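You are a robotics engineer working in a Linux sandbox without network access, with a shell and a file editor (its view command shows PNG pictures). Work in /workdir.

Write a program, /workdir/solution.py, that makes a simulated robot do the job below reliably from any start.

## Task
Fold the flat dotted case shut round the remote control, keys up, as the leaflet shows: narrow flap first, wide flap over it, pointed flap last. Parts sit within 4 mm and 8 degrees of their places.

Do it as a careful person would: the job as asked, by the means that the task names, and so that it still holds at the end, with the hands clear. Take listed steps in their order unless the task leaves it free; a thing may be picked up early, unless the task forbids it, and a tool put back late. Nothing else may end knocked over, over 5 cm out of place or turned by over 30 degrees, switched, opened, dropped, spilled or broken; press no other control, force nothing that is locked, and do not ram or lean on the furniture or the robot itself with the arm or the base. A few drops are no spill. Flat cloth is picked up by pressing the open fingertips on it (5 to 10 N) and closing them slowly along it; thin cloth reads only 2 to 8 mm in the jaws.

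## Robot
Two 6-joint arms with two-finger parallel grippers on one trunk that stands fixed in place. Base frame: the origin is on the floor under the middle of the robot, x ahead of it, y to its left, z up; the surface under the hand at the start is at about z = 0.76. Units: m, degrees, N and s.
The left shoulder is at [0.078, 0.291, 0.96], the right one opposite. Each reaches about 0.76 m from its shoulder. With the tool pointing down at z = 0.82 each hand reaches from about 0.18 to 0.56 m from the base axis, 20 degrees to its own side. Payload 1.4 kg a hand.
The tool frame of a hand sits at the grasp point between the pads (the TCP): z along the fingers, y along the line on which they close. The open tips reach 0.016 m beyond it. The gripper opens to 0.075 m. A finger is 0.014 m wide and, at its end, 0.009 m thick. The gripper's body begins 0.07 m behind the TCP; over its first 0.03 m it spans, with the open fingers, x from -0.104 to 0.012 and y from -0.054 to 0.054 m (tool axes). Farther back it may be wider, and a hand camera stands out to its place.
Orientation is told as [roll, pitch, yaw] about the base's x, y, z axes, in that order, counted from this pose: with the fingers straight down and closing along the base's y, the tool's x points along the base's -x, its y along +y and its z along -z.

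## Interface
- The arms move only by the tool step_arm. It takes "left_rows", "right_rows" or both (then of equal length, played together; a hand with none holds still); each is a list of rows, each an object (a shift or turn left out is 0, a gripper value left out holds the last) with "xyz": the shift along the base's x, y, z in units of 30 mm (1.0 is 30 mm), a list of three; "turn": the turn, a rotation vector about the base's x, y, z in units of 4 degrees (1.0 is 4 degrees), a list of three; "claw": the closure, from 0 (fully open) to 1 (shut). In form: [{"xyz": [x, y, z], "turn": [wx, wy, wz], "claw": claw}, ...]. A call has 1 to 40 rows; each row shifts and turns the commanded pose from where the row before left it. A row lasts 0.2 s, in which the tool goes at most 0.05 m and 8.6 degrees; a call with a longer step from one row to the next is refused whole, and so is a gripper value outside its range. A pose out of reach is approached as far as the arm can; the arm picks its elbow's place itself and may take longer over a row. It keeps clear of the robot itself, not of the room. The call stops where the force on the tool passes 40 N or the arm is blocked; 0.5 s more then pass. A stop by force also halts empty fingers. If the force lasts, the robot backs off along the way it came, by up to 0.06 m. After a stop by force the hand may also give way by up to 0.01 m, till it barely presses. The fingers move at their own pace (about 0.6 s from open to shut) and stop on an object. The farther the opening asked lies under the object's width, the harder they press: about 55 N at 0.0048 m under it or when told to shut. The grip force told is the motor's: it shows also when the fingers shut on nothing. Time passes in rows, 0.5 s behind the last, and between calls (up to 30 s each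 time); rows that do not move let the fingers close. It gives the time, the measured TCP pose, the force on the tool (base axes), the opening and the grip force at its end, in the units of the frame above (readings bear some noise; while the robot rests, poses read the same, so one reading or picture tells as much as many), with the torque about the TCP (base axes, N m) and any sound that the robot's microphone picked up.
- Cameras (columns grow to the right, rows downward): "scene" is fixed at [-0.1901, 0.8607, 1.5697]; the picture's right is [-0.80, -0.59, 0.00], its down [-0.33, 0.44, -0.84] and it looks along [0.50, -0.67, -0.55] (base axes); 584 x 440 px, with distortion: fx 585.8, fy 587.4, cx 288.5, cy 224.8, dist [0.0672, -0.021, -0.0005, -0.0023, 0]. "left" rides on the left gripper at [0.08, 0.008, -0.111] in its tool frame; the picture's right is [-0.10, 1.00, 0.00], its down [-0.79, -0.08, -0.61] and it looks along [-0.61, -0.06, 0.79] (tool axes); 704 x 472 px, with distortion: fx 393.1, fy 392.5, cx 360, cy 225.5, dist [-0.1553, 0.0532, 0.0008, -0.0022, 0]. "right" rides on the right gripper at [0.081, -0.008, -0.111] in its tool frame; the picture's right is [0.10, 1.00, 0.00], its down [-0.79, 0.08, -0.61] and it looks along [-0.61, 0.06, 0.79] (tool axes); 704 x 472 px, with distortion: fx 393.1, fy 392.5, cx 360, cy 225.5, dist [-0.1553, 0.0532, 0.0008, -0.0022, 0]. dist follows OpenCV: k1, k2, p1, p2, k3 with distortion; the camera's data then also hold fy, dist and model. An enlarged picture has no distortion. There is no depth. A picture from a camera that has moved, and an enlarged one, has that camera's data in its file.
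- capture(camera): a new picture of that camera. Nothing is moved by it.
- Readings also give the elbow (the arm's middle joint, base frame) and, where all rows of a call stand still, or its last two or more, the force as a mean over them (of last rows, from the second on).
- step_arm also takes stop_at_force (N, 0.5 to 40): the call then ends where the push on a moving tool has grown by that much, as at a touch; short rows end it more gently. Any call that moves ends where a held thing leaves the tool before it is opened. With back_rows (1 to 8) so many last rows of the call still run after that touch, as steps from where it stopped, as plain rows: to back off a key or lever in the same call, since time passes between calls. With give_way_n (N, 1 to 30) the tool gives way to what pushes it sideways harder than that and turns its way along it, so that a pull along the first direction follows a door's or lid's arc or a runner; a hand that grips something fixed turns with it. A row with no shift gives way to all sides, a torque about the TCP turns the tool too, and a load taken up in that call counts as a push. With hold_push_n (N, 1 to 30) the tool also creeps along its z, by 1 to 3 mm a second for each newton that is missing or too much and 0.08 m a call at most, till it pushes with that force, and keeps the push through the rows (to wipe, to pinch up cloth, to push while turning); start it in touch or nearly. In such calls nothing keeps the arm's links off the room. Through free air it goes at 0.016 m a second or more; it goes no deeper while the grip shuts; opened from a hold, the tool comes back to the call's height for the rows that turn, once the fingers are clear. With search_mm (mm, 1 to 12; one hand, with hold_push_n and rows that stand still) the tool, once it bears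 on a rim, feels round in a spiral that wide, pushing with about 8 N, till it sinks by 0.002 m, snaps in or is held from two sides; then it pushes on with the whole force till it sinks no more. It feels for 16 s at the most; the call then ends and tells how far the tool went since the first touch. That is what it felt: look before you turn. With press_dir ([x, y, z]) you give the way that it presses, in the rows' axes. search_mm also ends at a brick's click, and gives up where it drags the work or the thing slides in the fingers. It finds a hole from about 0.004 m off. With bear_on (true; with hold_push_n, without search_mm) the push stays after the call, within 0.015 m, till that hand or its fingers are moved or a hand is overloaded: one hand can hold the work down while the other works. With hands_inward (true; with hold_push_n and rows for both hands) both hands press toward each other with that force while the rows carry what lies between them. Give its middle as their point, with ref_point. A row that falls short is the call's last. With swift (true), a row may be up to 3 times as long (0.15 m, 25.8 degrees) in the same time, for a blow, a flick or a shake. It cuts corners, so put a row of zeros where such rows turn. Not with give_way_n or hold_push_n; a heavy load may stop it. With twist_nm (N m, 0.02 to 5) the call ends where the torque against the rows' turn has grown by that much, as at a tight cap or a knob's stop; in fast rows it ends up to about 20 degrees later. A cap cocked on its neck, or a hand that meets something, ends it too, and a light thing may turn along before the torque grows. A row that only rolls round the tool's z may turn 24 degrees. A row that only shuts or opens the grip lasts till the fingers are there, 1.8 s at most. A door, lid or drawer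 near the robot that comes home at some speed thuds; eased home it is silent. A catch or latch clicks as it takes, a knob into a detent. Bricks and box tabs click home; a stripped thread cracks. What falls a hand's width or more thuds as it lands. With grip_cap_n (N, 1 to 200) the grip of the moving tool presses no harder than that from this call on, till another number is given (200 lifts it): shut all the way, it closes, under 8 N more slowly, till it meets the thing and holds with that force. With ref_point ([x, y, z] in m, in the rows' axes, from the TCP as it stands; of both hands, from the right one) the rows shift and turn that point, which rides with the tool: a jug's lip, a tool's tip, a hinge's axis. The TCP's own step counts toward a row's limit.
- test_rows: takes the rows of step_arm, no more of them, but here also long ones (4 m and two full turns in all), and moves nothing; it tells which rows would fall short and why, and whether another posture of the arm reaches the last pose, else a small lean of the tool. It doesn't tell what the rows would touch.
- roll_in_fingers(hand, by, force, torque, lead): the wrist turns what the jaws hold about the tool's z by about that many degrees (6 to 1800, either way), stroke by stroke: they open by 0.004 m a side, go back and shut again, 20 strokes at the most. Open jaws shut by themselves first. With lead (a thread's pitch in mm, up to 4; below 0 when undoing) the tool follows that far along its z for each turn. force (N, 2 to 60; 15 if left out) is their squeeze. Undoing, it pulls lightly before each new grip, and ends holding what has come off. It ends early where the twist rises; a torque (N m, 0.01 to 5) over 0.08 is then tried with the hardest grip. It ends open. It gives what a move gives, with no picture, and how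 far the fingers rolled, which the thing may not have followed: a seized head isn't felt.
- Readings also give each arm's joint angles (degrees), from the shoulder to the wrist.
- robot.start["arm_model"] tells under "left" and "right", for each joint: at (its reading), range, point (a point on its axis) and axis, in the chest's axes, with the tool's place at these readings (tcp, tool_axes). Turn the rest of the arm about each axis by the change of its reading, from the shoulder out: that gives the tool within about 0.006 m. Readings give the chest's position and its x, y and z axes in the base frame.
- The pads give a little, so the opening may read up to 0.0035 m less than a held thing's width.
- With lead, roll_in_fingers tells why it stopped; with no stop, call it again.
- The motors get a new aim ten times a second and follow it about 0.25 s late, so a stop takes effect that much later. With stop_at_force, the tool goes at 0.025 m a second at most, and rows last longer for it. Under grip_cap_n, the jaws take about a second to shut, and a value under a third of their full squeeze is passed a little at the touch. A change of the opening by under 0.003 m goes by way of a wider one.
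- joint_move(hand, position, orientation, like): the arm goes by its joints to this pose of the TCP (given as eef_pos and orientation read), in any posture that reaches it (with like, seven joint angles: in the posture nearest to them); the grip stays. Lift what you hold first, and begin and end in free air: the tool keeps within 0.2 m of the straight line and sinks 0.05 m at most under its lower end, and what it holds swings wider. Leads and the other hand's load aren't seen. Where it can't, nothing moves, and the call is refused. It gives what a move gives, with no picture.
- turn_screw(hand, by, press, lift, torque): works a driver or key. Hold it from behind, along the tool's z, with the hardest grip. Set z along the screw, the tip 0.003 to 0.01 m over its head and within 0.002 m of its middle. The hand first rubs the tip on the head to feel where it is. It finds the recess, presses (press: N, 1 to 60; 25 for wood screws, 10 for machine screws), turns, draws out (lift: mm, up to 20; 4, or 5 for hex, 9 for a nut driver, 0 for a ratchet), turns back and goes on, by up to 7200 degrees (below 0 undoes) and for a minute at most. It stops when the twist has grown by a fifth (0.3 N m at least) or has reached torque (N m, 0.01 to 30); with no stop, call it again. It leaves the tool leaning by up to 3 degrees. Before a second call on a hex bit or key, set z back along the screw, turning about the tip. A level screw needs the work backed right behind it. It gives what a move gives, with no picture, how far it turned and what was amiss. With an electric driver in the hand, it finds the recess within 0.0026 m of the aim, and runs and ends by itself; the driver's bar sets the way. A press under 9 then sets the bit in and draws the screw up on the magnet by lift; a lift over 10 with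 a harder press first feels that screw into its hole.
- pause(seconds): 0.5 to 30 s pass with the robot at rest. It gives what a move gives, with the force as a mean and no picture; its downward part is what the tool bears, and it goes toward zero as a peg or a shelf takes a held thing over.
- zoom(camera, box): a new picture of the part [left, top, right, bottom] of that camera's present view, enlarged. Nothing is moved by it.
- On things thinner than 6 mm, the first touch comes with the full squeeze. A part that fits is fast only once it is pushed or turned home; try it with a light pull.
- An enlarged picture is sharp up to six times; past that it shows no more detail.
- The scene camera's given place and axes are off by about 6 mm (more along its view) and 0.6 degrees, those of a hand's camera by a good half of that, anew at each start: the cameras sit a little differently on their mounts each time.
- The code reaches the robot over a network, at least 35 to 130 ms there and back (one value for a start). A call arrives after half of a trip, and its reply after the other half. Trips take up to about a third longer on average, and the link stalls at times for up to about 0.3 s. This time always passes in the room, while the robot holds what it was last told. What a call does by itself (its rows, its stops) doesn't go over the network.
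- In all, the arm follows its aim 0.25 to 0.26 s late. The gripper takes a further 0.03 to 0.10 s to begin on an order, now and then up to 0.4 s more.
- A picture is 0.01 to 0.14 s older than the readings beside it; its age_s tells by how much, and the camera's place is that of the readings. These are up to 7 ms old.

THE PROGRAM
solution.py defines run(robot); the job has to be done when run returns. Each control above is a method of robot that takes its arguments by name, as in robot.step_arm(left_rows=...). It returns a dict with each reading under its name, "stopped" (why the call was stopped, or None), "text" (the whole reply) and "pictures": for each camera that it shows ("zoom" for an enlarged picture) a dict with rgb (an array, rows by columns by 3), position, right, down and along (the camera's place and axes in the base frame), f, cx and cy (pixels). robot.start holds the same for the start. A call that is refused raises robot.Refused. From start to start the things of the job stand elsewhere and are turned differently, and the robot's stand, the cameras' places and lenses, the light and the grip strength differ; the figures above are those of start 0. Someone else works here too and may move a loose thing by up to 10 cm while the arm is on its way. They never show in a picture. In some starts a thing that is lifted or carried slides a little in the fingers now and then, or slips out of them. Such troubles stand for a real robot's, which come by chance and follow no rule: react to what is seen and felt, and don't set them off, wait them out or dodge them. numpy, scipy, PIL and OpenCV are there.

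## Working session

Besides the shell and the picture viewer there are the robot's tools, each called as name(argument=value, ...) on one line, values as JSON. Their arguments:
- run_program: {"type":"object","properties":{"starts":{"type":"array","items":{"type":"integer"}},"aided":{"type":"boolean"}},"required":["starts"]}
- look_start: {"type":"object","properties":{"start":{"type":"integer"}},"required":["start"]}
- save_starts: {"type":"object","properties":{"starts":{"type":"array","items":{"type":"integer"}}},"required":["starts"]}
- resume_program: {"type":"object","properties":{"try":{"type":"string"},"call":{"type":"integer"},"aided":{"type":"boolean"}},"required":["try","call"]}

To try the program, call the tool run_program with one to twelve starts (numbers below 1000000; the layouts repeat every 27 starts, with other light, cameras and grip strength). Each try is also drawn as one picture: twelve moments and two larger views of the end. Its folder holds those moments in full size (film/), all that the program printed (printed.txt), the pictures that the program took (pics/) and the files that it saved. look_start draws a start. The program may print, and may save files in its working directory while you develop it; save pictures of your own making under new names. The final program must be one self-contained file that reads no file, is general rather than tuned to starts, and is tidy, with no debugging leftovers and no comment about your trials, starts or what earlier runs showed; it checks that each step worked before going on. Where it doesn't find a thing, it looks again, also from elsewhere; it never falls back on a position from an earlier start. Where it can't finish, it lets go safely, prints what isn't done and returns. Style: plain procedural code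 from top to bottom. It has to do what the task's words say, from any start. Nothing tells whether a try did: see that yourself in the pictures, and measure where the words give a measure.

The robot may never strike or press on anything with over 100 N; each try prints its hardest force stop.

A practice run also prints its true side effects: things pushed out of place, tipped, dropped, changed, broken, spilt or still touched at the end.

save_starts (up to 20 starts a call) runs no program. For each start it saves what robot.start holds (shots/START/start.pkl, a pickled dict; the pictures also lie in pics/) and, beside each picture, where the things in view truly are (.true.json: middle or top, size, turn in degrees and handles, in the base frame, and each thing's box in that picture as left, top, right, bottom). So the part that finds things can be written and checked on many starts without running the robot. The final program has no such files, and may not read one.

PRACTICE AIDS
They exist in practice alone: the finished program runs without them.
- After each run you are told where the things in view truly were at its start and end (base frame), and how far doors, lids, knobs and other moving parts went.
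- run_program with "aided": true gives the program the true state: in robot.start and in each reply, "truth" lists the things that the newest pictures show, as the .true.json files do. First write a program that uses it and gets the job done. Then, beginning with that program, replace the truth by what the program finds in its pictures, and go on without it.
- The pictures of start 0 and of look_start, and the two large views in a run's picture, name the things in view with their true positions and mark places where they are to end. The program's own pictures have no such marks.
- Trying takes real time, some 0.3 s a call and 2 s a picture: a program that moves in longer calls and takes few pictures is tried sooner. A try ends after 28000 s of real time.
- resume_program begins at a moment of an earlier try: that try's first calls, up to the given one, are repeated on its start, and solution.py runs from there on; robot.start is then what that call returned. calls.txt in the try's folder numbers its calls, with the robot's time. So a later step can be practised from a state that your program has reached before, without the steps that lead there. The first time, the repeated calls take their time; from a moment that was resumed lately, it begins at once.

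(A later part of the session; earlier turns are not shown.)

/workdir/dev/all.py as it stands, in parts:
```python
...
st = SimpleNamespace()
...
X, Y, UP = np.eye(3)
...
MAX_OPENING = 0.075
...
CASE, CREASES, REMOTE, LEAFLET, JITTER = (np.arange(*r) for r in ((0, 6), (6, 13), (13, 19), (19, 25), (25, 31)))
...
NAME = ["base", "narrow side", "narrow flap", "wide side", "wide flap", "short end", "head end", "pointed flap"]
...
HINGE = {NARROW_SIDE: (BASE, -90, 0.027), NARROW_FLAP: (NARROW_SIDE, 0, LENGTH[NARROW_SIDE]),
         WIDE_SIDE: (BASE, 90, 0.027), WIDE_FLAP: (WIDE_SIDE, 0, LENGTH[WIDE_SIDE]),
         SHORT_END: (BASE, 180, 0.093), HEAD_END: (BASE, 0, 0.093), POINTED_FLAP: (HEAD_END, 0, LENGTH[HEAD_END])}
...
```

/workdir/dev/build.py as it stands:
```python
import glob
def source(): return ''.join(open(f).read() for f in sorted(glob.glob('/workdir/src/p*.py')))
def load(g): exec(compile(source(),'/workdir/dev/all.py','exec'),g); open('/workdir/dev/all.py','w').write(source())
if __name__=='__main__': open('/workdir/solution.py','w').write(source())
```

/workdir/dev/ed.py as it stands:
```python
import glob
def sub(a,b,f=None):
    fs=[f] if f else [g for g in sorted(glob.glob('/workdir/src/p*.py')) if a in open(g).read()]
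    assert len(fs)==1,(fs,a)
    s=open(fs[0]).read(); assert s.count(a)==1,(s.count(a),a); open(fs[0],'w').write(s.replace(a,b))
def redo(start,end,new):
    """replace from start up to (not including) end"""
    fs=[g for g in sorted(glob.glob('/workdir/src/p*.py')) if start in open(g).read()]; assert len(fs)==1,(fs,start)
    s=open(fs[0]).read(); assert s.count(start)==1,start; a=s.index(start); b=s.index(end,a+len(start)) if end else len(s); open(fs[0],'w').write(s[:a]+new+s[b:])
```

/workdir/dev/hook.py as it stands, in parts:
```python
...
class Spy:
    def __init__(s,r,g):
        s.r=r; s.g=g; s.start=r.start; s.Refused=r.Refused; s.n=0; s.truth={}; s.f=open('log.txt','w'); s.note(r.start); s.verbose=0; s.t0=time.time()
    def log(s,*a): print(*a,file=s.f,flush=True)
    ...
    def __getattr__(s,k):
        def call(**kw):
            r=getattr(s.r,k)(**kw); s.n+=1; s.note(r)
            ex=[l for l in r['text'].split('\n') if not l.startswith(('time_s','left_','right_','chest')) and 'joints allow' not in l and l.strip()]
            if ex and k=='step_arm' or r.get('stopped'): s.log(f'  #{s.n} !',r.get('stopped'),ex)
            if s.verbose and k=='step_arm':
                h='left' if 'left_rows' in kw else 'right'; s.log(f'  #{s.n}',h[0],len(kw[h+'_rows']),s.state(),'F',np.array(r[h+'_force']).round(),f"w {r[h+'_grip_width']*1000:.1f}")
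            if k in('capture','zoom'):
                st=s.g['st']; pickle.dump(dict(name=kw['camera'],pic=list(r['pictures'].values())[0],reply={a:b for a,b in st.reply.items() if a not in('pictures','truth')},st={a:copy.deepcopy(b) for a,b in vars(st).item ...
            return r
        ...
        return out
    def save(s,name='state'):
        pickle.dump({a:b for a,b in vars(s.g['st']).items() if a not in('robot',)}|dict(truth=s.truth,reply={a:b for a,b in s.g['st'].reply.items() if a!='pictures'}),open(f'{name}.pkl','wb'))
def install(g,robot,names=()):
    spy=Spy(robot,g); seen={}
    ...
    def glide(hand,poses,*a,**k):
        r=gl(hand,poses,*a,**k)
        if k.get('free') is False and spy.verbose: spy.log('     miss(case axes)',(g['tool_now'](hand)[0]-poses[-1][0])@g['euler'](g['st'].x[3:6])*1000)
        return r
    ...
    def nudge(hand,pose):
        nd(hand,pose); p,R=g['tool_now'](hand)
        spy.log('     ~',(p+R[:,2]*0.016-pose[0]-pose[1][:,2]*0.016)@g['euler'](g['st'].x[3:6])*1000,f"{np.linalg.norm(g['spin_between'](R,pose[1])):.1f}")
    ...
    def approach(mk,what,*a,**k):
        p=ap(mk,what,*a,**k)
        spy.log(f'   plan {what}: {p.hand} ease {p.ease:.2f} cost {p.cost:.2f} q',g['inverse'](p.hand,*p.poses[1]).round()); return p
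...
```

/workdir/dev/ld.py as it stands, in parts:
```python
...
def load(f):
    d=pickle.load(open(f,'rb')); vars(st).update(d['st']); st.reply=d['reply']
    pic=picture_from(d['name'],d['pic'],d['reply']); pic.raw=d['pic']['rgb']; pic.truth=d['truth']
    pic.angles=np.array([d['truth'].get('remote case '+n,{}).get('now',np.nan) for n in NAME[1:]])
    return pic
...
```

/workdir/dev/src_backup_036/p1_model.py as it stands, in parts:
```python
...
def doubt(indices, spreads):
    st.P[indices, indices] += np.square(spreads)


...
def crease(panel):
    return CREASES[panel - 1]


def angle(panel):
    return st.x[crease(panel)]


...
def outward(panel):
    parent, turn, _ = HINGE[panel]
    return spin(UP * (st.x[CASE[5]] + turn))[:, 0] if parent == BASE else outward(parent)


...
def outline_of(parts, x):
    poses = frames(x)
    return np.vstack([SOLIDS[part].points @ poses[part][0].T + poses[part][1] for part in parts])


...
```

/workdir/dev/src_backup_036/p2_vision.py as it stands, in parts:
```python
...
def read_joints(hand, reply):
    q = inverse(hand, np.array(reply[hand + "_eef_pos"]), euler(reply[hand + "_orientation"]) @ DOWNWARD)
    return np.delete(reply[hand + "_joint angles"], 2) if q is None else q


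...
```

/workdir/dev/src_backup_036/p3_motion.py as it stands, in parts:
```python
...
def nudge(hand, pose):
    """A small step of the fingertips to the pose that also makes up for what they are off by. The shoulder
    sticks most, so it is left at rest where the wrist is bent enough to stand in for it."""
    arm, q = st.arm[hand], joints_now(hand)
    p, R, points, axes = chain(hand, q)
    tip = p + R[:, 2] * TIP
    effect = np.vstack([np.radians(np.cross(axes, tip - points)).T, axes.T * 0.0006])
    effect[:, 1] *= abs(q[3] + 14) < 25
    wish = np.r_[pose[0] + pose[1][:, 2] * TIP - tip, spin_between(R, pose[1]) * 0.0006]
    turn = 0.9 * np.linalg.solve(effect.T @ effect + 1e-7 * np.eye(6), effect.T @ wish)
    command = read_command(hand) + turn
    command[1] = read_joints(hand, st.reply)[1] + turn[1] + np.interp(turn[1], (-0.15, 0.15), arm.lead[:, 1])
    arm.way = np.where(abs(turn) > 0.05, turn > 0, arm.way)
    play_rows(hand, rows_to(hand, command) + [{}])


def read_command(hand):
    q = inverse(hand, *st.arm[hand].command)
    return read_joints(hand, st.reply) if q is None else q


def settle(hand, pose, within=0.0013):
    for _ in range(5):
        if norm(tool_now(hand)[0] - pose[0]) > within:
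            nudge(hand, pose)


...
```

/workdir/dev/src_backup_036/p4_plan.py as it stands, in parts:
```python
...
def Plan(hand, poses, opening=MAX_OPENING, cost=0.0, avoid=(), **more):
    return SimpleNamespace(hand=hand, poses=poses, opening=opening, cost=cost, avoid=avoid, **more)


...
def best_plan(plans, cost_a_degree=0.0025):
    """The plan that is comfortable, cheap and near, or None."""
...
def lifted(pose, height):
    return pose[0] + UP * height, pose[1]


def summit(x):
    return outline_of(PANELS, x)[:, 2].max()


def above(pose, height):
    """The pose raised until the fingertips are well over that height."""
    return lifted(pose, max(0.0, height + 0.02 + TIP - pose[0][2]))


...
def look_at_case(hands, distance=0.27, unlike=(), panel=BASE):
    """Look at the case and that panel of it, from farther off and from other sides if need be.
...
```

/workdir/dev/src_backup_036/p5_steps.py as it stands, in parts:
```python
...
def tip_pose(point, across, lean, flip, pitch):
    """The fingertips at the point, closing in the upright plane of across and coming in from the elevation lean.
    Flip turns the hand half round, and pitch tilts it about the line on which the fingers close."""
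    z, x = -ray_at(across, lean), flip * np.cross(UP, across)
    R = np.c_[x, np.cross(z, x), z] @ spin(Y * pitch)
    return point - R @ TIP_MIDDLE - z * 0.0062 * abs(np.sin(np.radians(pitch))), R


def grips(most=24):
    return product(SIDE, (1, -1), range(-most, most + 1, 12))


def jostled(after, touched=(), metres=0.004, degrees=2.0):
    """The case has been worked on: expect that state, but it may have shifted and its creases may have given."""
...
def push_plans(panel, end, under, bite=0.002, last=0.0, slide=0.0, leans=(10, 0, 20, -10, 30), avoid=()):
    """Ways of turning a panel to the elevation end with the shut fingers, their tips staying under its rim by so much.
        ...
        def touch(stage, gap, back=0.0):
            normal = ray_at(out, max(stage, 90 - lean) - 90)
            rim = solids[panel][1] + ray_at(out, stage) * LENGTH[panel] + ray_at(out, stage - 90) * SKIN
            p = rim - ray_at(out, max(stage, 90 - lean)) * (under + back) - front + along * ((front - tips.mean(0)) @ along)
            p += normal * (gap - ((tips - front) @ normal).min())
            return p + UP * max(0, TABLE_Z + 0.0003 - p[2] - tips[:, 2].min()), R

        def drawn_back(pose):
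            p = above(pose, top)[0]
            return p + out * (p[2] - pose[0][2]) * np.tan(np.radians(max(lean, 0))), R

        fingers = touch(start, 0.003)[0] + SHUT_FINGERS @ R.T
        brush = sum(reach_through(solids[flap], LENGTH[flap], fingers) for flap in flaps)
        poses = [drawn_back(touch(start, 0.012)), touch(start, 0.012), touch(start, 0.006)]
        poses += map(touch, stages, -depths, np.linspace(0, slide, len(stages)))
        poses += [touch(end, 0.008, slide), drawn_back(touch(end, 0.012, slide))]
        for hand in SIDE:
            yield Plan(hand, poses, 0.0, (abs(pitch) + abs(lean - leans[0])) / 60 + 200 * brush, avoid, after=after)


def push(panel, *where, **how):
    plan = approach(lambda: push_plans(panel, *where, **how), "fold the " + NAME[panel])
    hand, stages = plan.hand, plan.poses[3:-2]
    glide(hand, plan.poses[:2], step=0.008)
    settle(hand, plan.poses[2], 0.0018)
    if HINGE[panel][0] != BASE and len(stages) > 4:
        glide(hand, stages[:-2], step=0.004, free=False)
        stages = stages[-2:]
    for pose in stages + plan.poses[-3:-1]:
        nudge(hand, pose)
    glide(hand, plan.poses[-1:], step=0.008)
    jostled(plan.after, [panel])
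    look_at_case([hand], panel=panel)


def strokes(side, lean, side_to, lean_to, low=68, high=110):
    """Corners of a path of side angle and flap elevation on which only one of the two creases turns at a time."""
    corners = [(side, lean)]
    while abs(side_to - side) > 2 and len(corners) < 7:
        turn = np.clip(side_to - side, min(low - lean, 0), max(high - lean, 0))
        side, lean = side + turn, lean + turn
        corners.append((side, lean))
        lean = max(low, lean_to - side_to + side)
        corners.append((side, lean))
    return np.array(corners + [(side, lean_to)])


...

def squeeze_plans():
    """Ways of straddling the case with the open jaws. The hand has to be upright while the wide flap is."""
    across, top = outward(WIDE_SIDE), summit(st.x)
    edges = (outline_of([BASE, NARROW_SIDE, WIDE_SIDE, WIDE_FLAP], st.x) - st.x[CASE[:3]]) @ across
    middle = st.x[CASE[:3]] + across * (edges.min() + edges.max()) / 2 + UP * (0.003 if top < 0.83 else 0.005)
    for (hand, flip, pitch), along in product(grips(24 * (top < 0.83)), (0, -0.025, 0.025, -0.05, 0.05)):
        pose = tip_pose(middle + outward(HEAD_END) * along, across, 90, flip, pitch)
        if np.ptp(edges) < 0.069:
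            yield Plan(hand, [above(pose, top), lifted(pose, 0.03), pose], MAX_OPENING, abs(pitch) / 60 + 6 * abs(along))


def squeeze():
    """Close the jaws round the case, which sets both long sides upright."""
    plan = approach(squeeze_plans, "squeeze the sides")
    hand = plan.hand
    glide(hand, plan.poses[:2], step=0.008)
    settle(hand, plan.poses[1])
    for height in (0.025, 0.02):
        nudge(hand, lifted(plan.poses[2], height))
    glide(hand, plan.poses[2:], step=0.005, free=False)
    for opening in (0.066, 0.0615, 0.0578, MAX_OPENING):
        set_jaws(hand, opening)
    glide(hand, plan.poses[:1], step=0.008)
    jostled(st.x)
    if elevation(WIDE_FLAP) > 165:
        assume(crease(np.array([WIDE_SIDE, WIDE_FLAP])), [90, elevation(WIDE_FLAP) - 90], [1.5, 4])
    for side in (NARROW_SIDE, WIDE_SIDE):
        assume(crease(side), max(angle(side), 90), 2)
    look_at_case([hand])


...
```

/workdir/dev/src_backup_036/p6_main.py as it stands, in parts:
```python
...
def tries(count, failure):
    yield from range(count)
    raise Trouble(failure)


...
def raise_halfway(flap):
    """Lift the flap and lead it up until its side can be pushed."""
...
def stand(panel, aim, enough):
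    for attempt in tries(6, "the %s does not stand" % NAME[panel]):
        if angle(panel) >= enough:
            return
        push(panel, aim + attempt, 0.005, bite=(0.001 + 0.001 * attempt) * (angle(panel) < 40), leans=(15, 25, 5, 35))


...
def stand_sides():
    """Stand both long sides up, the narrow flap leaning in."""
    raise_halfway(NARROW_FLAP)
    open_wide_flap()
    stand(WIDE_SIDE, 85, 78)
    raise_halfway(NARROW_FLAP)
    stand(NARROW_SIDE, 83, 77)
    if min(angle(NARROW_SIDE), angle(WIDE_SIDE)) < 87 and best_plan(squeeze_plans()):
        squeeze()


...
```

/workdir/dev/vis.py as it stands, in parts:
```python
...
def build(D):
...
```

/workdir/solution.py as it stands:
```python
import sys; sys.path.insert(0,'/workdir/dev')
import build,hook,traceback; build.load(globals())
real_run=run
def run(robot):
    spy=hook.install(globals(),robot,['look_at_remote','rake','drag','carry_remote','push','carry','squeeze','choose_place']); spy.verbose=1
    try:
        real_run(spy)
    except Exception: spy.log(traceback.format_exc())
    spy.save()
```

```bash
cd /workdir; cat dev/ld.py; python3 - <<'E'
import pickle,glob,numpy as np
np.set_printoptions(precision=2,suppress=True,linewidth=200)
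for s in (18,21,16,14):
    for f in sorted(glob.glob(f'runs/036_start{s}/p*.pkl'))[8::8]:
        d=pickle.load(open(f,'rb')); a=d['st']['arm']['right']; print(s,f[-7:-4],a.lead[0],a.lead[1])
E
dev/L 036_start18 | sed -n '/^#110/,/^#122/p' | cut -c1-120
```

```text
import sys,pickle,glob; sys.path.insert(0,'/workdir/dev')
import build,data; from mont import mont
build.load(globals())
np.set_printoptions(precision=1,suppress=True,linewidth=200)
def load(f):
    d=pickle.load(open(f,'rb')); vars(st).update(d['st']); st.reply=d['reply']
    pic=picture_from(d['name'],d['pic'],d['reply']); pic.raw=d['pic']['rgb']; pic.truth=d['truth']
    pic.angles=np.array([d['truth'].get('remote case '+n,{}).get('now',np.nan) for n in NAME[1:]])
    return pic
def classes(pic): return (np.dstack([pic.blue,(1-pic.blue-pic.red).clip(0,1)*pic.light,pic.red])*255*(0.3+0.7*pic.clear[...,None])).astype(np.uint8)
def load_state(f): vars(st).update(pickle.load(open(f,'rb')))
def overlay(pic,r,im=None):
    im=pic.raw[...,::-1].copy() if im is None else im
    if hasattr(r,'edges'):
        uv=project(pic,camera_pose(pic,r.x),placed(frames(r.x),r.edges.owner,r.edges.local))
        for p,h in zip(uv,r.hits): cv2.circle(im,tuple(int(v) for v in p.round()),1 if h else 2,(0,255,0) if h else (0,255,255),-1)
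    return im
import json,table
class FakeRobot:
    def __init__(s,n): s.start=pickle.load(open(f'/workdir/shots/{n}/start.pkl','rb'))
def shot(n,name='scene'):
    r=FakeRobot(n); start_up(r); pic=picture_from(name,r.start['pictures'][name],r.start); pic.raw=r.start['pictures'][name]['rgb']; pic.truth=table.truth(n); return pic
def wire(pic,x,parts,im,col=(0,255,0),s=1):
    poses=frames(x)
    for part in parts:
        P=SOLIDS[part].points; uv=project(pic,camera_pose(pic,x),placed(poses,np.full(len(P),part),P))
        for p in uv: cv2.circle(im,tuple(int(v) for v in (p*s).round()),1,col,-1)
    return im
18 019 [-0.18 -0.64 -0.55 -0.38 -0.21 -0.18] [0.27 0.67 0.47 0.29 0.26 0.33]
18 050 [-0.14 -0.55 -0.32 -0.44 -0.42 -0.2 ] [0.26 0.46 0.08 0.18 0.18 0.38]
18 108 [-0.17 -0.47 -0.29 -0.61 -0.54 -0.12] [ 0.04  0.28  0.04 -0.01  0.29  0.26]
18 153 [-0.21 -0.87 -0.52 -0.77 -0.27 -0.18] [0.17 0.19 0.19 0.06 0.58 0.68]
18 202 [-0.21 -0.76 -0.93 -0.4  -0.22 -0.26] [0.03 0.66 0.17 0.51 0.66 0.29]
18 267 [-0.21 -0.76 -0.93 -0.4  -0.22 -0.26] [0.03 0.66 0.17 0.51 0.66 0.29]
18 343 [-0.21 -0.76 -0.93 -0.4  -0.22 -0.26] [0.03 0.66 0.17 0.51 0.66 0.29]
18 389 [-0.21 -0.76 -1.02 -0.27 -0.35 -0.39] [-0.09  0.79  0.17  0.51  0.66  0.29]
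21 019 [-0.18 -0.76 -0.62 -0.24 -0.19 -0.35] [0.24 0.76 0.47 0.32 0.27 0.38]
21 057 [-0.07 -0.96 -0.87 -0.07 -0.42 -0.25] [ 0.36  1.02 -0.01  0.36  0.37  0.48]
21 106 [ 0.17 -0.81 -0.89 -0.06 -0.25 -0.26] [ 0.43  1.13 -0.18  0.48  0.49  0.37]
21 132 [ 0.16 -0.94 -1.01 -0.38 -0.21 -0.49] [ 0.55  1.02 -0.05  0.8   0.44  0.25]
21 186 [ 0.04 -1.   -0.51 -0.21 -0.69 -0.79] [ 0.44  0.79  0.23  0.39  0.32 -0.  ]
21 254 [-0.02 -0.79 -0.64  0.02 -0.61 -0.77] [ 0.36  0.77  0.22  0.34  0.13 -0.1 ]
21 322 [-0.02 -0.79 -0.64  0.02 -0.61 -0.77] [ 0.36  0.77  0.22  0.34  0.13 -0.1 ]
21 372 [ 0.09 -0.75 -0.16 -0.38 -0.42 -0.77] [ 0.37  0.64  0.3  -0.04  0.06 -0.05]
16 019 [-0.25 -0.64 -0.62 -0.25 -0.24 -0.25] [0.16 0.76 0.34 0.39 0.31 0.35]
16 048 [-0.22 -0.58 -0.79 -0.16 -0.25 -0.25] [0.14 0.81 0.23 0.46 0.28 0.28]
16 101 [ 0.34 -0.8  -0.75 -0.11 -0.06  0.09] [0.74 0.47 0.4  0.78 0.44 0.83]
16 168 [-0.01 -1.22 -1.22  0.3  -0.15 -0.01] [ 0.41  0.05 -0.08  0.86  0.53  0.68]
16 210 [-0.14 -1.45 -1.16  0.21 -0.2  -0.47] [ 0.18  0.05 -0.18  0.66  0.29  0.34]
16 273 [-0.46 -1.28 -0.92  0.09 -0.2  -0.82] [-0.01  0.05 -0.04  0.16  0.54 -0.1 ]
16 336 [-0.59 -1.25 -0.88  0.1  -0.33 -0.97] [-0.19  0.15 -0.07  0.18  0.63 -0.1 ]
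14 019 [-0.27 -0.72 -0.61 -0.27 -0.33 -0.51] [0.01 0.82 0.43 0.39 0.23 0.17]
14 049 [-0.33 -0.66 -0.53 -0.52 -0.11 -0.42] [0.08 0.9  0.17 0.32 0.2  0.27]
14 109 [-0.3  -0.5  -0.54 -0.48 -0.03 -0.29] [0.38 1.04 0.33 0.39 0.4  0.63]
14 176 [-0.13 -0.51 -0.2  -0.28 -0.05 -0.19] [0.4  1.07 0.21 0.34 0.42 0.5 ]
14 244 [-0.12 -0.54 -0.3  -0.58 -0.39 -0.26] [0.31 1.08 0.29 0.46 0.34 0.25]
14 295 [-0.26 -0.39 -0.55 -0.5  -0.58 -0.5 ] [0.25 1.33 0.33 0.65 0.29 0.22]
#110 case r True 0.84 n141 mis 0.04 f3 E 46 60 4 21 14 11 15 c 440,62,214 r -0.7,0.6,3.0,-0.0 | T 48 58 5 20 14 10 13 c 
   plan fold the wide flap: right ease 1.00 cost 0.25 q [27. 62. 55. 50. 78. -5.]
  #111 r 13 T 48 58 5 20 14 10 13 c 439,62,762,-146,t0 r -1,-0,4,0,t0 F [-0.  0.  0.] w 0.2
  #112 r 2 T 48 58 5 20 14 10 13 c 439,62,762,-146,t0 r -1,-0,4,0,t0 F [-2. -0.  0.] w 0.2
     ~ [ 0.4222  0.1433 -2.8187] 0.6
  #113 r 2 T 48 58 5 20 14 10 13 c 439,62,762,-146,t0 r -1,-0,4,0,t0 F [-0. -1.  1.] w 0.2
     ~ [ 0.8879  0.0831 -2.5179] 0.7
  #114 r 2 T 48 58 5 20 14 10 13 c 439,62,762,-146,t0 r -1,-0,4,0,t0 F [-1.  0.  0.] w 0.2
     ~ [-1.0063  0.2395  0.7707] 0.5
  #115 r 14 T 48 58 5 50 14 10 13 c 439,62,762,-146,t0 r -1,-0,4,0,t0 F [-0.  0. -1.] w 0.2
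     miss(case axes) [  3.9002   1.6517 -12.6372]
  #116 r 2 T 48 58 5 60 14 10 13 c 439,62,762,-146,t0 r -1,-0,4,0,t0 F [-1. -1. -0.] w 0.2
     ~ [-1.2833  0.8393 -0.8809] 0.9
  #117 r 2 T 48 58 5 67 14 10 13 c 439,62,762,-146,t0 r -1,-0,4,0,t0 F [ 1.  0. -0.] w 0.2
     ~ [ 1.2529  0.7518 -2.8081] 1.7
  #118 r 2 T 48 58 5 68 14 10 13 c 439,62,762,-146,t0 r -1,-0,4,0,t0 F [-2. -1. -0.] w 0.2
     ~ [ 1.7862  0.0291 -2.6068] 1.9
  #119 r 2 T 48 58 5 68 14 10 13 c 439,62,762,-146,t0 r -1,-0,4,0,t0 F [-2. -2. -0.] w 0.2
     ~ [-0.7003 -4.371   2.4631] 1.6
  #120 r 7 T 48 58 5 68 14 10 13 c 439,62,762,-146,t0 r -1,-0,4,0,t0 F [ 2.  2. -1.] w 0.2
  #121 r 8 T 48 58 5 68 14 10 13 c 439,62,762,-146,t0 r -1,-0,4,0,t0 F [ 1.  1. -1.] w 75.1
#122 case r True 0.83 n191 mis 0.05 f3 E 47 60 5 67 14 11 15 c 439,63,214 r -0.9,0.7,3.0,0.1 | T 48 58 5 68 14 10 13 c 4
```

```bash
cd /workdir
python3 - <<'E'
import sys; sys.path.insert(0,'dev')
from ed import *
sub("""    command = read_command(hand) + turn
    command[1] = read_joints(hand, st.reply)[1] + turn[1] + np.interp(turn[1], (-0.15, 0.15), arm.lead[:, 1])
""","""    read = read_joints(hand, st.reply)
    command = np.clip(read_command(hand), read + arm.lead[0] - 0.4, read + arm.lead[1] + 0.4) + turn
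    command[1] = read[1] + turn[1] + np.interp(turn[1], (-0.15, 0.15), arm.lead[:, 1])
""")
sub("TABLE_Z + 0.0003 - p[2]","TABLE_Z + 0.002 - p[2]")
sub("poses = [drawn_back(touch(start, 0.012)), touch(start, 0.012), touch(start, 0.006)]",
    "poses = [drawn_back(touch(start, 0.012)), lifted(touch(start, 0.012), 0.004), touch(start, 0.006)]")
redo("def push(panel, *where","def strokes",'''def push(panel, end, *where, **how):
    plan = approach(lambda: push_plans(panel, end, *where, **how), "fold the " + NAME[panel])
    hand, stages, parent = plan.hand, plan.poses[3:-2], HINGE[panel][0]
    glide(hand, plan.poses[:2], step=0.008)
    settle(hand, plan.poses[2], 0.0018)
    if (parent != BASE or end < 80) and len(stages) > 4:
        nudge(hand, stages[0])
        glide(hand, stages[1:-2], step=0.004, free=False)
        stages = stages[-2:]
    for pose in stages + plan.poses[-3:-1]:
        nudge(hand, pose)
    glide(hand, plan.poses[-1:], step=0.008)
    jostled(plan.after, [panel])
    if parent != BASE:
        doubt(crease(parent), 4)
    look_at_case([hand], panel=panel)


''')
sub("""        push(panel, aim + attempt, 0.005, bite=(0.001 + 0.001 * attempt) * (angle(panel) < 40), leans=(15, 25, 5, 35))
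""","""        if angle(panel) < 38:
            push(panel, 60, 0.005, bite=0.004, last=0.007, leans=(5, 10, 0, 15, 25))
        else:
            push(panel, aim + attempt / 2, 0.005, bite=0, leans=(15, 25, 5, 35))
""")
sub("for attempt in tries(6, \"the %s does not stand\"","for attempt in tries(7, \"the %s does not stand\"")
sub("""    stand(WIDE_SIDE, 85, 78)
    raise_halfway(NARROW_FLAP)
    stand(NARROW_SIDE, 83, 77)
    if min(angle(NARROW_SIDE), angle(WIDE_SIDE)) < 87 and best_plan(squeeze_plans()):
        squeeze()
""","""    stand(WIDE_SIDE, 87, 83)
    raise_halfway(NARROW_FLAP)
    stand(NARROW_SIDE, 86, 83)
""")
redo("def squeeze_plans","def squeeze():",'''def squeeze_plans():
    """Ways of straddling the case with the open jaws."""
    across, top = outward(WIDE_SIDE), summit(st.x)
    edges = (outline_of([BASE, NARROW_SIDE, WIDE_SIDE, WIDE_FLAP], st.x) - st.x[CASE[:3]]) @ across
    middle = st.x[CASE[:3]] + across * (edges.min() + edges.max()) / 2 + UP * 0.004
    for (hand, flip, pitch), along in product(grips(), (0, -0.025, 0.025, -0.05, 0.05)):
        pose = tip_pose(middle + outward(HEAD_END) * along, across, 90, flip, pitch)
        if np.ptp(edges) < 0.069:
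            yield Plan(hand, [above(pose, top), lifted(pose, 0.03), pose], MAX_OPENING, abs(pitch) / 60 + 6 * abs(along))


''')
sub("""    for _ in range(5):
        plan = best_plan(make_plans())
""","""    for attempt in range(6):
        plan = best_plan(make_plans(), 0.0025 * 2 ** attempt)
""")
s=open('dev/hook.py').read()
s=s.replace("s.verbose=0;","s.verbose=0; s.moves=[];")
s=s.replace("            if k in('capture','zoom'):","""            if k=='step_arm':
                h='left' if 'left_rows' in kw else 'right'; st=s.g['st']
                s.moves.append(dict(n=s.n,hand=h,rows=kw[h+'_rows'],q=s.g['read_joints'](h,r),F=r[h+'_force'],text=r['text'],t=r['time_s'],belief=st.arm[h].command,lead=st.arm[h].lead.copy(),by=[f.name for f in traceback.extract_stack()[-5:-1]],kw={a:b for a,b in kw.items() if 'rows' not in a}))
            if k in('capture','zoom'):""")
s=s.replace("    def save(s,name='state'):\n","    def save(s,name='state'):\n        pickle.dump(dict(moves=s.moves,start={h:s.g['read_joints'](h,s.start) for h in('left','right')}),open('moves.pkl','wb'))\n")
open('dev/hook.py','w').write(s)
E
python3 -c "
import sys; sys.path.insert(0,'dev'); import build; g={}; build.load(g); print('ok')"; cat dev/build.py
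```

```text
ok
import glob
def source(): return ''.join(open(f).read() for f in sorted(glob.glob('/workdir/src/p*.py')))
def load(g): exec(compile(source(),'/workdir/dev/all.py','exec'),g); open('/workdir/dev/all.py','w').write(source())
if __name__=='__main__': open('/workdir/solution.py','w').write(source())
```

run_program(starts=[20,22,23,24,25,26], aided=true)

```text
start 20: the program ran to its end; ended at 793 s after 348 calls; force stops 0; side effects: none; picture: runs/037_start20/film.png
truly, at the start (base frame, m): red dotted remote case middle [0.384, 0.105, 0.762], turned 133.0 degrees; remote control middle [0.565, -0.102, 0.769], turned -61.0 degrees; remote case pointed flap middle [0.284, 0.211, 0.78], turned to 14.0 degrees (shut 90.0, open 0.0); remote case head end middle [0.31, 0.184, 0.765], turned to 13.5 degrees (shut 90.0, open 0.0); remote case wide flap middle [0.327, 0.052, 0.78], turned to 13.9 degrees (shut 90.0, open 0.0); yellow striped lining middle [0.43, -0.444, 0.78]; remote case wide side middle [0.355, 0.078, 0.765], turned to 12.7 degrees (shut 90.0, open 0.0); pressing board middle [0.425, -0.44, 0.768], turned -90.0 degrees; remote case narrow flap middle [0.435, 0.153, 0.777], turned to 13.9 degrees (shut 90.0, open 0.0); remote case narrow side middle [0.412, 0.132, 0.764], turned to 13.1 degrees (shut 90.0, open 0.0); remote case short end middle [0.457, 0.028, 0.765], turned to 14.0 degrees (shut 90.0, open 0.0); leaflet middle [0.638, 0.279, 0.893], turned -93.0 degrees; bed latch middle [0.603, -0.629, 0.83], turned to 0.0 degrees (shut 0.0, open 90.0); needle bar middle [0.697, -0.39, 0.955], slid to 0.0 (shut -0.001, open 0.028); presser foot middle [0.711, -0.39, 0.896], slid to 0.0022 (shut 0.0, open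 0.011)
truly, at the end (base frame, m): remote case pointed flap middle [0.356, 0.112, 0.793], turned to 89.6 degrees (shut 90.0, open 0.0); remote case wide flap middle [0.401, 0.062, 0.789], turned to 88.8 degrees (shut 90.0, open 0.0); remote case wide side middle [0.38, 0.044, 0.775], turned to 91.6 degrees (shut 90.0, open 0.0); remote case head end middle [0.339, 0.131, 0.777], turned to 90.9 degrees (shut 90.0, open 0.0); remote case short end middle [0.462, -0.009, 0.776], turned to 90.2 degrees (shut 90.0, open 0.0); leaflet middle [0.638, 0.279, 0.893], turned -93.0 degrees
truly, parts that move: remote case pointed flap turns from 90 (shut) to 0 (open) degrees: 14 at the start, 12.6 to 89.6 on the way, 89.6 at the end; remote case head end turns from 90 (shut) to 0 (open) degrees: 13.5 at the start, 6.3 to 91.3 on the way, 90.9 at the end; remote case wide flap turns from 90 (shut) to 0 (open) degrees: 13.9 at the start, 10.3 to 88.9 on the way, 88.8 at the end; remote case wide side turns from 90 (shut) to 0 (open) degrees: 12.7 at the start, -0 to 97.6 on the way, 91.6 at the end; remote case narrow flap turns from 90 (shut) to 0 (open) degrees: 13.9 at the start, 13.7 to 94.5 on the way, 94.5 at the end; remote case narrow side turns from 90 (shut) to 0 (open) degrees: 13.1 at the start, 6.1 to 89.3 on the way, 89.3 at the end; remote case short end turns from 90 (shut) to 0 (open) degrees: 14 at the start, 13 to 90.4 on the way, 90.2 at the end; bed latch turns from 0 (shut) to 90 (open) degrees: 0 at the start, 0 to 0 on the way, 0 at the end
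The case is shut.

start 22: the program ran to its end; ended at 744 s after 326 calls; force stops 0; side effects: none; picture: runs/037_start22/film.png
truly, at the start (base frame, m): red dotted remote case middle [0.478, 0.055, 0.762], turned 29.0 degrees; remote control middle [0.607, -0.2, 0.769], turned 132.0 degrees; red thread spool middle [0.241, -0.609, 1.033], turned -135.0 degrees; foot pressure screw middle [0.406, -0.462, 1.018], turned to 120.0 degrees (shut 0.0, open 240.0); needle bar middle [0.394, -0.45, 0.955], slid to 0.0 (shut -0.001, open 0.028); sewing machine middle [0.294, -0.573, 0.913], turned to -0.0 degrees (shut 0.0, open 48.0); stitch length lever middle [0.196, -0.58, 0.908], slid to 0.027 (shut 0.0, open 0.041); bobbin winder middle [0.187, -0.635, 1.026], slid to -0.0 (shut 0.0, open 0.006); presser foot middle [0.404, -0.461, 0.896], slid to 0.0022 (shut 0.0, open 0.011); winder spindle shaft middle [0.191, -0.657, 1.036], turned to -0.0 degrees (shut 0.0, open 360.0); hand wheel middle [0.175, -0.674, 0.978], turned to 0.0 degrees (shut 0.0, open 360.0); bed latch middle [0.159, -0.553, 0.83], turned to 0.0 degrees (shut 0.0, open 90.0); sewing machine base middle [0.304, -0.552, 0.792], turned -135.0 degrees; red dotted remote cover middle [0.432, -0.43, 0.831]; yellow striped lining middle [0.167, -0.299, 0.78]; accessory box lid middle [0.155, -0.69, 0.827], turned to -0.0 degrees (shut 0.0, open 125.0)
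truly, at the end (base frame, m): remote case narrow side middle [0.421, 0.037, 0.773], turned to 89.4 degrees (shut 90.0, open 0.0); remote case wide flap middle [0.407, 0.059, 0.789], turned to 89.0 degrees (shut 90.0, open 0.0); remote case narrow flap middle [0.409, 0.055, 0.784], turned to 94.4 degrees (shut 90.0, open 0.0); remote case pointed flap middle [0.463, 0.097, 0.793], turned to 89.3 degrees (shut 90.0, open 0.0); remote case wide side middle [0.392, 0.082, 0.775], turned to 91.5 degrees (shut 90.0, open 0.0); remote case head end middle [0.484, 0.11, 0.777], turned to 91.2 degrees (shut 90.0, open 0.0); remote case short end middle [0.329, 0.009, 0.776], turned to 90.6 degrees (shut 90.0, open 0.0); leaflet middle [0.821, 0.07, 0.893], turned -140.0 degrees; pressing board middle [0.166, -0.293, 0.768], turned -135.0 degrees; yellow striped lining middle [0.167, -0.299, 0.78]; finished green remote cover middle [0.786, -0.27, 0.765]; red dotted remote cover middle [0.432, -0.43, 0.831]
truly, parts that move: foot pressure screw turns from 0 (shut) to 240 (open) degrees: 120 at the start, 120 to 120 on the way, 120 at the end; needle bar slides from -1 (shut) to 28 (open) mm: 0 at the start, 0 to 0 on the way, 0 at the end; sewing machine turns from 0 (shut) to 48 (open) degrees: -0 at the start, -0 to -0 on the way, -0 at the end; stitch length lever slides from 0 (shut) to 41 (open) mm: 27 at the start, 27 to 27 on the way, 27 at the end; bobbin winder slides from 0 (shut) to 6 (open) mm: -0 at the start, -0 to -0 on the way, -0 at the end; presser foot slides from 0 (shut) to 11 (open) mm: 2.2 at the start, 2.2 to 2.2 on the way, 2.2 at the end; winder spindle shaft turns from 0 (shut) to 360 (open) degrees: -0 at the start, -0 to -0 on the way, -0 at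 the end; hand wheel turns from 0 (shut) to 360 (open) degrees: 0 at the start, 0 to 0 on the way, 0 at the end
The case is shut.

start 23: the program ran to its end; ended at 794 s after 346 calls; force stops 0; side effects: none; picture: runs/037_start23/film.png
truly, at the start (base frame, m): red dotted remote case middle [0.462, 0.016, 0.762], turned -120.0 degrees; remote control middle [0.442, -0.285, 0.769], turned -177.0 degrees; remote case pointed flap middle [0.389, -0.11, 0.78], turned to 14.0 degrees (shut 90.0, open 0.0); remote case head end middle [0.408, -0.078, 0.765], turned to 13.5 degrees (shut 90.0, open 0.0); remote case narrow flap middle [0.402, 0.051, 0.777], turned to 13.9 degrees (shut 90.0, open 0.0); remote case narrow side middle [0.429, 0.035, 0.764], turned to 13.1 degrees (shut 90.0, open 0.0); remote case wide side middle [0.497, -0.005, 0.765], turned to 12.7 degrees (shut 90.0, open 0.0); remote case wide flap middle [0.53, -0.024, 0.78], turned to 13.9 degrees (shut 90.0, open 0.0); remote case short end middle [0.516, 0.108, 0.765], turned to 14.0 degrees (shut 90.0, open 0.0); yellow striped lining middle [0.07, -0.464, 0.78]; pressing board middle [0.069, -0.458, 0.768], turned -135.0 degrees
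truly, at the end (base frame, m): remote case pointed flap middle [0.403, -0.045, 0.793], turned to 89.4 degrees (shut 90.0, open 0.0); remote case head end middle [0.386, -0.064, 0.777], turned to 91.2 degrees (shut 90.0, open 0.0); remote case narrow side middle [0.427, 0.023, 0.773], turned to 91.4 degrees (shut 90.0, open 0.0); remote case wide flap middle [0.447, 0.006, 0.789], turned to 91.3 degrees (shut 90.0, open 0.0); remote case narrow flap middle [0.444, 0.009, 0.784], turned to 92.4 degrees (shut 90.0, open 0.0); remote case short end middle [0.508, 0.076, 0.776], turned to 90.6 degrees (shut 90.0, open 0.0); leaflet middle [0.734, -0.079, 0.893], turned -130.0 degrees
truly, parts that move: remote case pointed flap turns from 90 (shut) to 0 (open) degrees: 14 at the start, 12.3 to 89.4 on the way, 89.4 at the end; remote case head end turns from 90 (shut) to 0 (open) degrees: 13.5 at the start, 2.6 to 91.2 on the way, 91.2 at the end; remote case narrow flap turns from 90 (shut) to 0 (open) degrees: 13.9 at the start, 13.7 to 92.4 on the way, 92.4 at the end; remote case narrow side turns from 90 (shut) to 0 (open) degrees: 13.1 at the start, 11.5 to 91.4 on the way, 91.4 at the end; remote case wide side turns from 90 (shut) to 0 (open) degrees: 12.7 at the start, 0.9 to 93.1 on the way, 89.2 at the end; remote case wide flap turns from 90 (shut) to 0 (open) degrees: 13.9 at the start, 13 to 93.6 on the way, 91.3 at the end; remote case short end turns from 90 (shut) to 0 (open) degrees: 14 at the start, 12.7 to 91.2 on the way, 90.6 at the end; sewing machine turns from 0 (shut) to 48 (open) degrees: -0 at the start, -0 to -0 on the way, -0 at the end
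The case is shut.

start 24: the program ran to its end; ended at 148 s after 37 calls; force stops 0; side effects: none; picture: runs/037_start24/film.png
truly, at the start (base frame, m): red dotted remote case middle [0.49, 0.018, 0.762], turned 58.0 degrees; remote control middle [0.427, -0.319, 0.769], turned -112.0 degrees; remote case short end middle [0.433, -0.072, 0.765], turned to 14.0 degrees (shut 90.0, open 0.0); remote case wide flap middle [0.423, 0.059, 0.78], turned to 13.9 degrees (shut 90.0, open 0.0); remote case wide side middle [0.455, 0.039, 0.765], turned to 12.7 degrees (shut 90.0, open 0.0); remote case narrow side middle [0.522, -0.002, 0.764], turned to 13.1 degrees (shut 90.0, open 0.0); remote case narrow flap middle [0.548, -0.019, 0.777], turned to 13.9 degrees (shut 90.0, open 0.0); yellow striped lining middle [0.096, -0.441, 0.78]; pressing board middle [0.095, -0.435, 0.768], turned -135.0 degrees; needle bar middle [0.323, -0.592, 0.955], slid to 0.0 (shut -0.001, open 0.028); foot pressure screw middle [0.335, -0.603, 1.018], turned to 120.0 degrees (shut 0.0, open 240.0); remote case pointed flap middle [0.567, 0.141, 0.78], turned to 14.0 degrees (shut 90.0, open 0.0); presser foot middle [0.334, -0.602, 0.896], slid to 0.0022 (shut 0.0, open 0.011); red dotted remote cover middle [0.361, -0.572, 0.831]; thread tension nut middle [0.376, -0.601, 0.912], turned to 120.0 degrees (shut 0.0, open 240.0)
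truly, at the end (base frame, m): red dotted remote case middle [0.373, -0.058, 0.762], turned 50.0 degrees; remote control middle [0.427, -0.319, 0.769], turned -112.0 degrees; remote case short end middle [0.305, -0.141, 0.764], turned to 10.2 degrees (shut 90.0, open 0.0); remote case narrow flap middle [0.427, -0.103, 0.776], turned to 13.5 degrees (shut 90.0, open 0.0); remote case narrow side middle [0.403, -0.083, 0.764], turned to 11.8 degrees (shut 90.0, open 0.0); remote case wide side middle [0.342, -0.032, 0.764], turned to 7.5 degrees (shut 90.0, open 0.0); remote case wide flap middle [0.312, -0.007, 0.775], turned to 13.5 degrees (shut 90.0, open 0.0); remote case head end middle [0.443, 0.025, 0.765], turned to 12.3 degrees (shut 90.0, open 0.0); remote case pointed flap middle [0.467, 0.053, 0.779], turned to 13.9 degrees (shut 90.0, open 0.0); leaflet middle [0.718, -0.062, 0.893], turned -143.0 degrees; pressing board middle [0.095, -0.435, 0.768], turned -135.0 degrees; yellow striped lining middle [0.096, -0.441, 0.78]; red dotted remote cover middle [0.361, -0.572, 0.831]
truly, parts that move: remote case short end turns from 90 (shut) to 0 (open) degrees: 14 at the start, 10.2 to 14 on the way, 10.2 at the end; remote case wide flap turns from 90 (shut) to 0 (open) degrees: 13.9 at the start, 13.5 to 13.9 on the way, 13.5 at the end; remote case wide side turns from 90 (shut) to 0 (open) degrees: 12.7 at the start, 7.5 to 12.7 on the way, 7.5 at the end; remote case narrow side turns from 90 (shut) to 0 (open) degrees: 13.1 at the start, 11.8 to 13.1 on the way, 11.8 at the end; remote case narrow flap turns from 90 (shut) to 0 (open) degrees: 13.9 at the start, 13.5 to 13.9 on the way, 13.5 at the end; needle bar slides from -1 (shut) to 28 (open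) mm: 0 at the start, 0 to 0 on the way, 0 at the end; foot pressure screw turns from 0 (shut) to 240 (open) degrees: 120 at the start, 120 to 120 on the way, 120 at the end; remote case pointed flap turns from 90 (shut) to 0 (open) degrees: 14 at the start, 13.9 to 14 on the way, 13.9 at the end
Setback: no hand can reach to draw the remote nearer
Setback: no hand can reach to draw the remote nearer
Setback: no hand can reach to draw the remote nearer
Not done: bring remote in reach, place case, lay remote, stand sides, shut narrow flap, shut wide flap, stand ends, shut pointed flap, check shut

start 25: the program ran to its end; ended at 886 s after 373 calls; force stops 0; side effects: none; picture: runs/037_start25/film.png
truly, at the start (base frame, m): red dotted remote case middle [0.484, -0.003, 0.762], turned 56.0 degrees; remote control middle [0.561, -0.341, 0.769], turned -118.0 degrees; needle bar middle [0.359, -0.556, 0.955], slid to 0.0 (shut -0.001, open 0.028); presser foot middle [0.369, -0.567, 0.896], slid to 0.0022 (shut 0.0, open 0.011); sewing machine middle [0.259, -0.679, 0.913], turned to -0.0 degrees (shut 0.0, open 48.0); stitch length lever middle [0.161, -0.686, 0.908], slid to 0.027 (shut 0.0, open 0.041); presser foot lever middle [0.399, -0.6, 0.924], turned to -0.0 degrees (shut 0.0, open 70.0); thread tension nut middle [0.411, -0.566, 0.912], turned to 120.0 degrees (shut 0.0, open 240.0); red dotted remote cover middle [0.396, -0.536, 0.831]; bed latch middle [0.124, -0.659, 0.83], turned to 0.0 degrees (shut 0.0, open 90.0); yellow striped lining middle [0.131, -0.405, 0.78]; pressing board middle [0.131, -0.4, 0.768], turned -135.0 degrees; sewing machine base middle [0.268, -0.658, 0.792], turned -135.0 degrees; accessory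 box lid middle [0.12, -0.796, 0.827], turned to -0.0 degrees (shut 0.0, open 125.0); remote case wide flap middle [0.419, 0.041, 0.78], turned to 13.9 degrees (shut 90.0, open 0.0); remote case pointed flap middle [0.565, 0.117, 0.78], turned to 14.0 degrees (shut 90.0, open 0.0)
truly, at the end (base frame, m): red dotted remote case middle [0.441, -0.023, 0.762], turned 52.0 degrees; remote case wide side middle [0.42, -0.007, 0.775], turned to 91.6 degrees (shut 90.0, open 0.0); remote case wide flap middle [0.442, -0.024, 0.789], turned to 89.2 degrees (shut 90.0, open 0.0); remote case pointed flap middle [0.482, 0.031, 0.793], turned to 90.9 degrees (shut 90.0, open 0.0); remote case head end middle [0.497, 0.051, 0.777], turned to 89.8 degrees (shut 90.0, open 0.0); remote case short end middle [0.384, -0.097, 0.776], turned to 90.6 degrees (shut 90.0, open 0.0); leaflet middle [0.776, -0.065, 0.893], turned -135.0 degrees
truly, parts that move: needle bar slides from -1 (shut) to 28 (open) mm: 0 at the start, 0 to 0 on the way, 0 at the end; presser foot slides from 0 (shut) to 11 (open) mm: 2.2 at the start, 2.2 to 2.2 on the way, 2.2 at the end; sewing machine turns from 0 (shut) to 48 (open) degrees: -0 at the start, -0 to -0 on the way, -0 at the end; stitch length lever slides from 0 (shut) to 41 (open) mm: 27 at the start, 27 to 27 on the way, 27 at the end; presser foot lever turns from 0 (shut) to 70 (open) degrees: -0 at the start, -0 to -0 on the way, -0 at the end; thread tension nut turns from 0 (shut) to 240 (open) degrees: 120 at the start, 120 to 120 on the way, 120 at the end; bed latch turns from 0 (shut) to 90 (open) degrees: 0 at the start, 0 to 0 on the way, 0 at the end; accessory box lid turns from 0 (shut) to 125 (open) degrees: -0 at the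 start, -0 to -0 on the way, -0 at the end
The case is shut.

start 26: the program ran to its end; ended at 1406 s after 420 calls; force stops 0; side effects: none; picture: runs/037_start26/film.png
truly, at the start (base frame, m): red dotted remote case middle [0.419, 0.127, 0.762], turned -63.0 degrees; remote control middle [0.632, -0.13, 0.769], turned 179.0 degrees; remote case pointed flap middle [0.486, -0.002, 0.781], turned to 14.0 degrees (shut 90.0, open 0.0); remote case narrow flap middle [0.357, 0.095, 0.778], turned to 14.0 degrees (shut 90.0, open 0.0); remote case head end middle [0.469, 0.031, 0.765], turned to 13.9 degrees (shut 90.0, open 0.0); remote case narrow side middle [0.385, 0.109, 0.765], turned to 13.8 degrees (shut 90.0, open 0.0); remote case short end middle [0.37, 0.221, 0.765], turned to 14.0 degrees (shut 90.0, open 0.0); remote case wide side middle [0.455, 0.145, 0.765], turned to 13.7 degrees (shut 90.0, open 0.0); remote case wide flap middle [0.488, 0.162, 0.781], turned to 14.0 degrees (shut 90.0, open 0.0)
truly, at the end (base frame, m): red dotted remote case middle [0.357, 0.156, 0.762], turned -62.0 degrees; remote control middle [0.354, 0.159, 0.786], turned 27.0 degrees; remote case narrow flap middle [0.329, 0.141, 0.803], turned to 50.1 degrees (shut 90.0, open 0.0); remote case wide flap middle [0.414, 0.185, 0.788], turned to 69.8 degrees (shut 90.0, open 0.0); remote case wide side middle [0.393, 0.174, 0.762], turned to 0.0 degrees (shut 90.0, open 0.0); remote case narrow side middle [0.328, 0.14, 0.772], turned to 58.8 degrees (shut 90.0, open 0.0); remote case pointed flap middle [0.389, 0.096, 0.785], turned to 105.0 degrees (shut 90.0, open 0.0); remote case short end middle [0.308, 0.25, 0.765], turned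 to 13.1 degrees (shut 90.0, open 0.0); remote case head end middle [0.4, 0.074, 0.777], turned to 94.4 degrees (shut 90.0, open 0.0); leaflet middle [0.68, 0.207, 0.893], turned -91.0 degrees; yellow striped lining middle [0.481, -0.501, 0.78]; pressing board middle [0.476, -0.497, 0.768], turned -91.0 degrees
truly, parts that move: remote case pointed flap turns from 90 (shut) to 0 (open) degrees: 14 at the start, 13.9 to 105 on the way, 105 at the end; remote case narrow flap turns from 90 (shut) to 0 (open) degrees: 14 at the start, 10.6 to 66.8 on the way, 50.1 at the end; remote case head end turns from 90 (shut) to 0 (open) degrees: 13.9 at the start, 13.2 to 94.4 on the way, 94.4 at the end; remote case narrow side turns from 90 (shut) to 0 (open) degrees: 13.8 at the start, -0.1 to 58.9 on the way, 58.8 at the end; remote case short end turns from 90 (shut) to 0 (open) degrees: 14 at the start, 12.9 to 14 on the way, 13.1 at the end; remote case wide side turns from 90 (shut) to 0 (open) degrees: 13.7 at the start, -0 to 13.7 on the way, 0 at the end; remote case wide flap turns from 90 (shut) to 0 (open) degrees: 14 at the start, 8.5 to 69.8 on the way, 69.8 at the end; needle bar slides from -1 (shut) to 28 (open) mm: 0 at the start, 0 to 0 on the way, 0 at the end
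Setback: the plan to draw the remote nearer keeps changing
Setback: the plan to draw the remote nearer keeps changing
Setback: the plan to fold the wide flap keeps changing
Setback: the plan to lead the wide flap keeps changing
Setback: the plan to lead the wide flap keeps changing
Not done: stand sides, shut narrow flap, shut wide flap, stand ends, shut pointed flap, check shut
```

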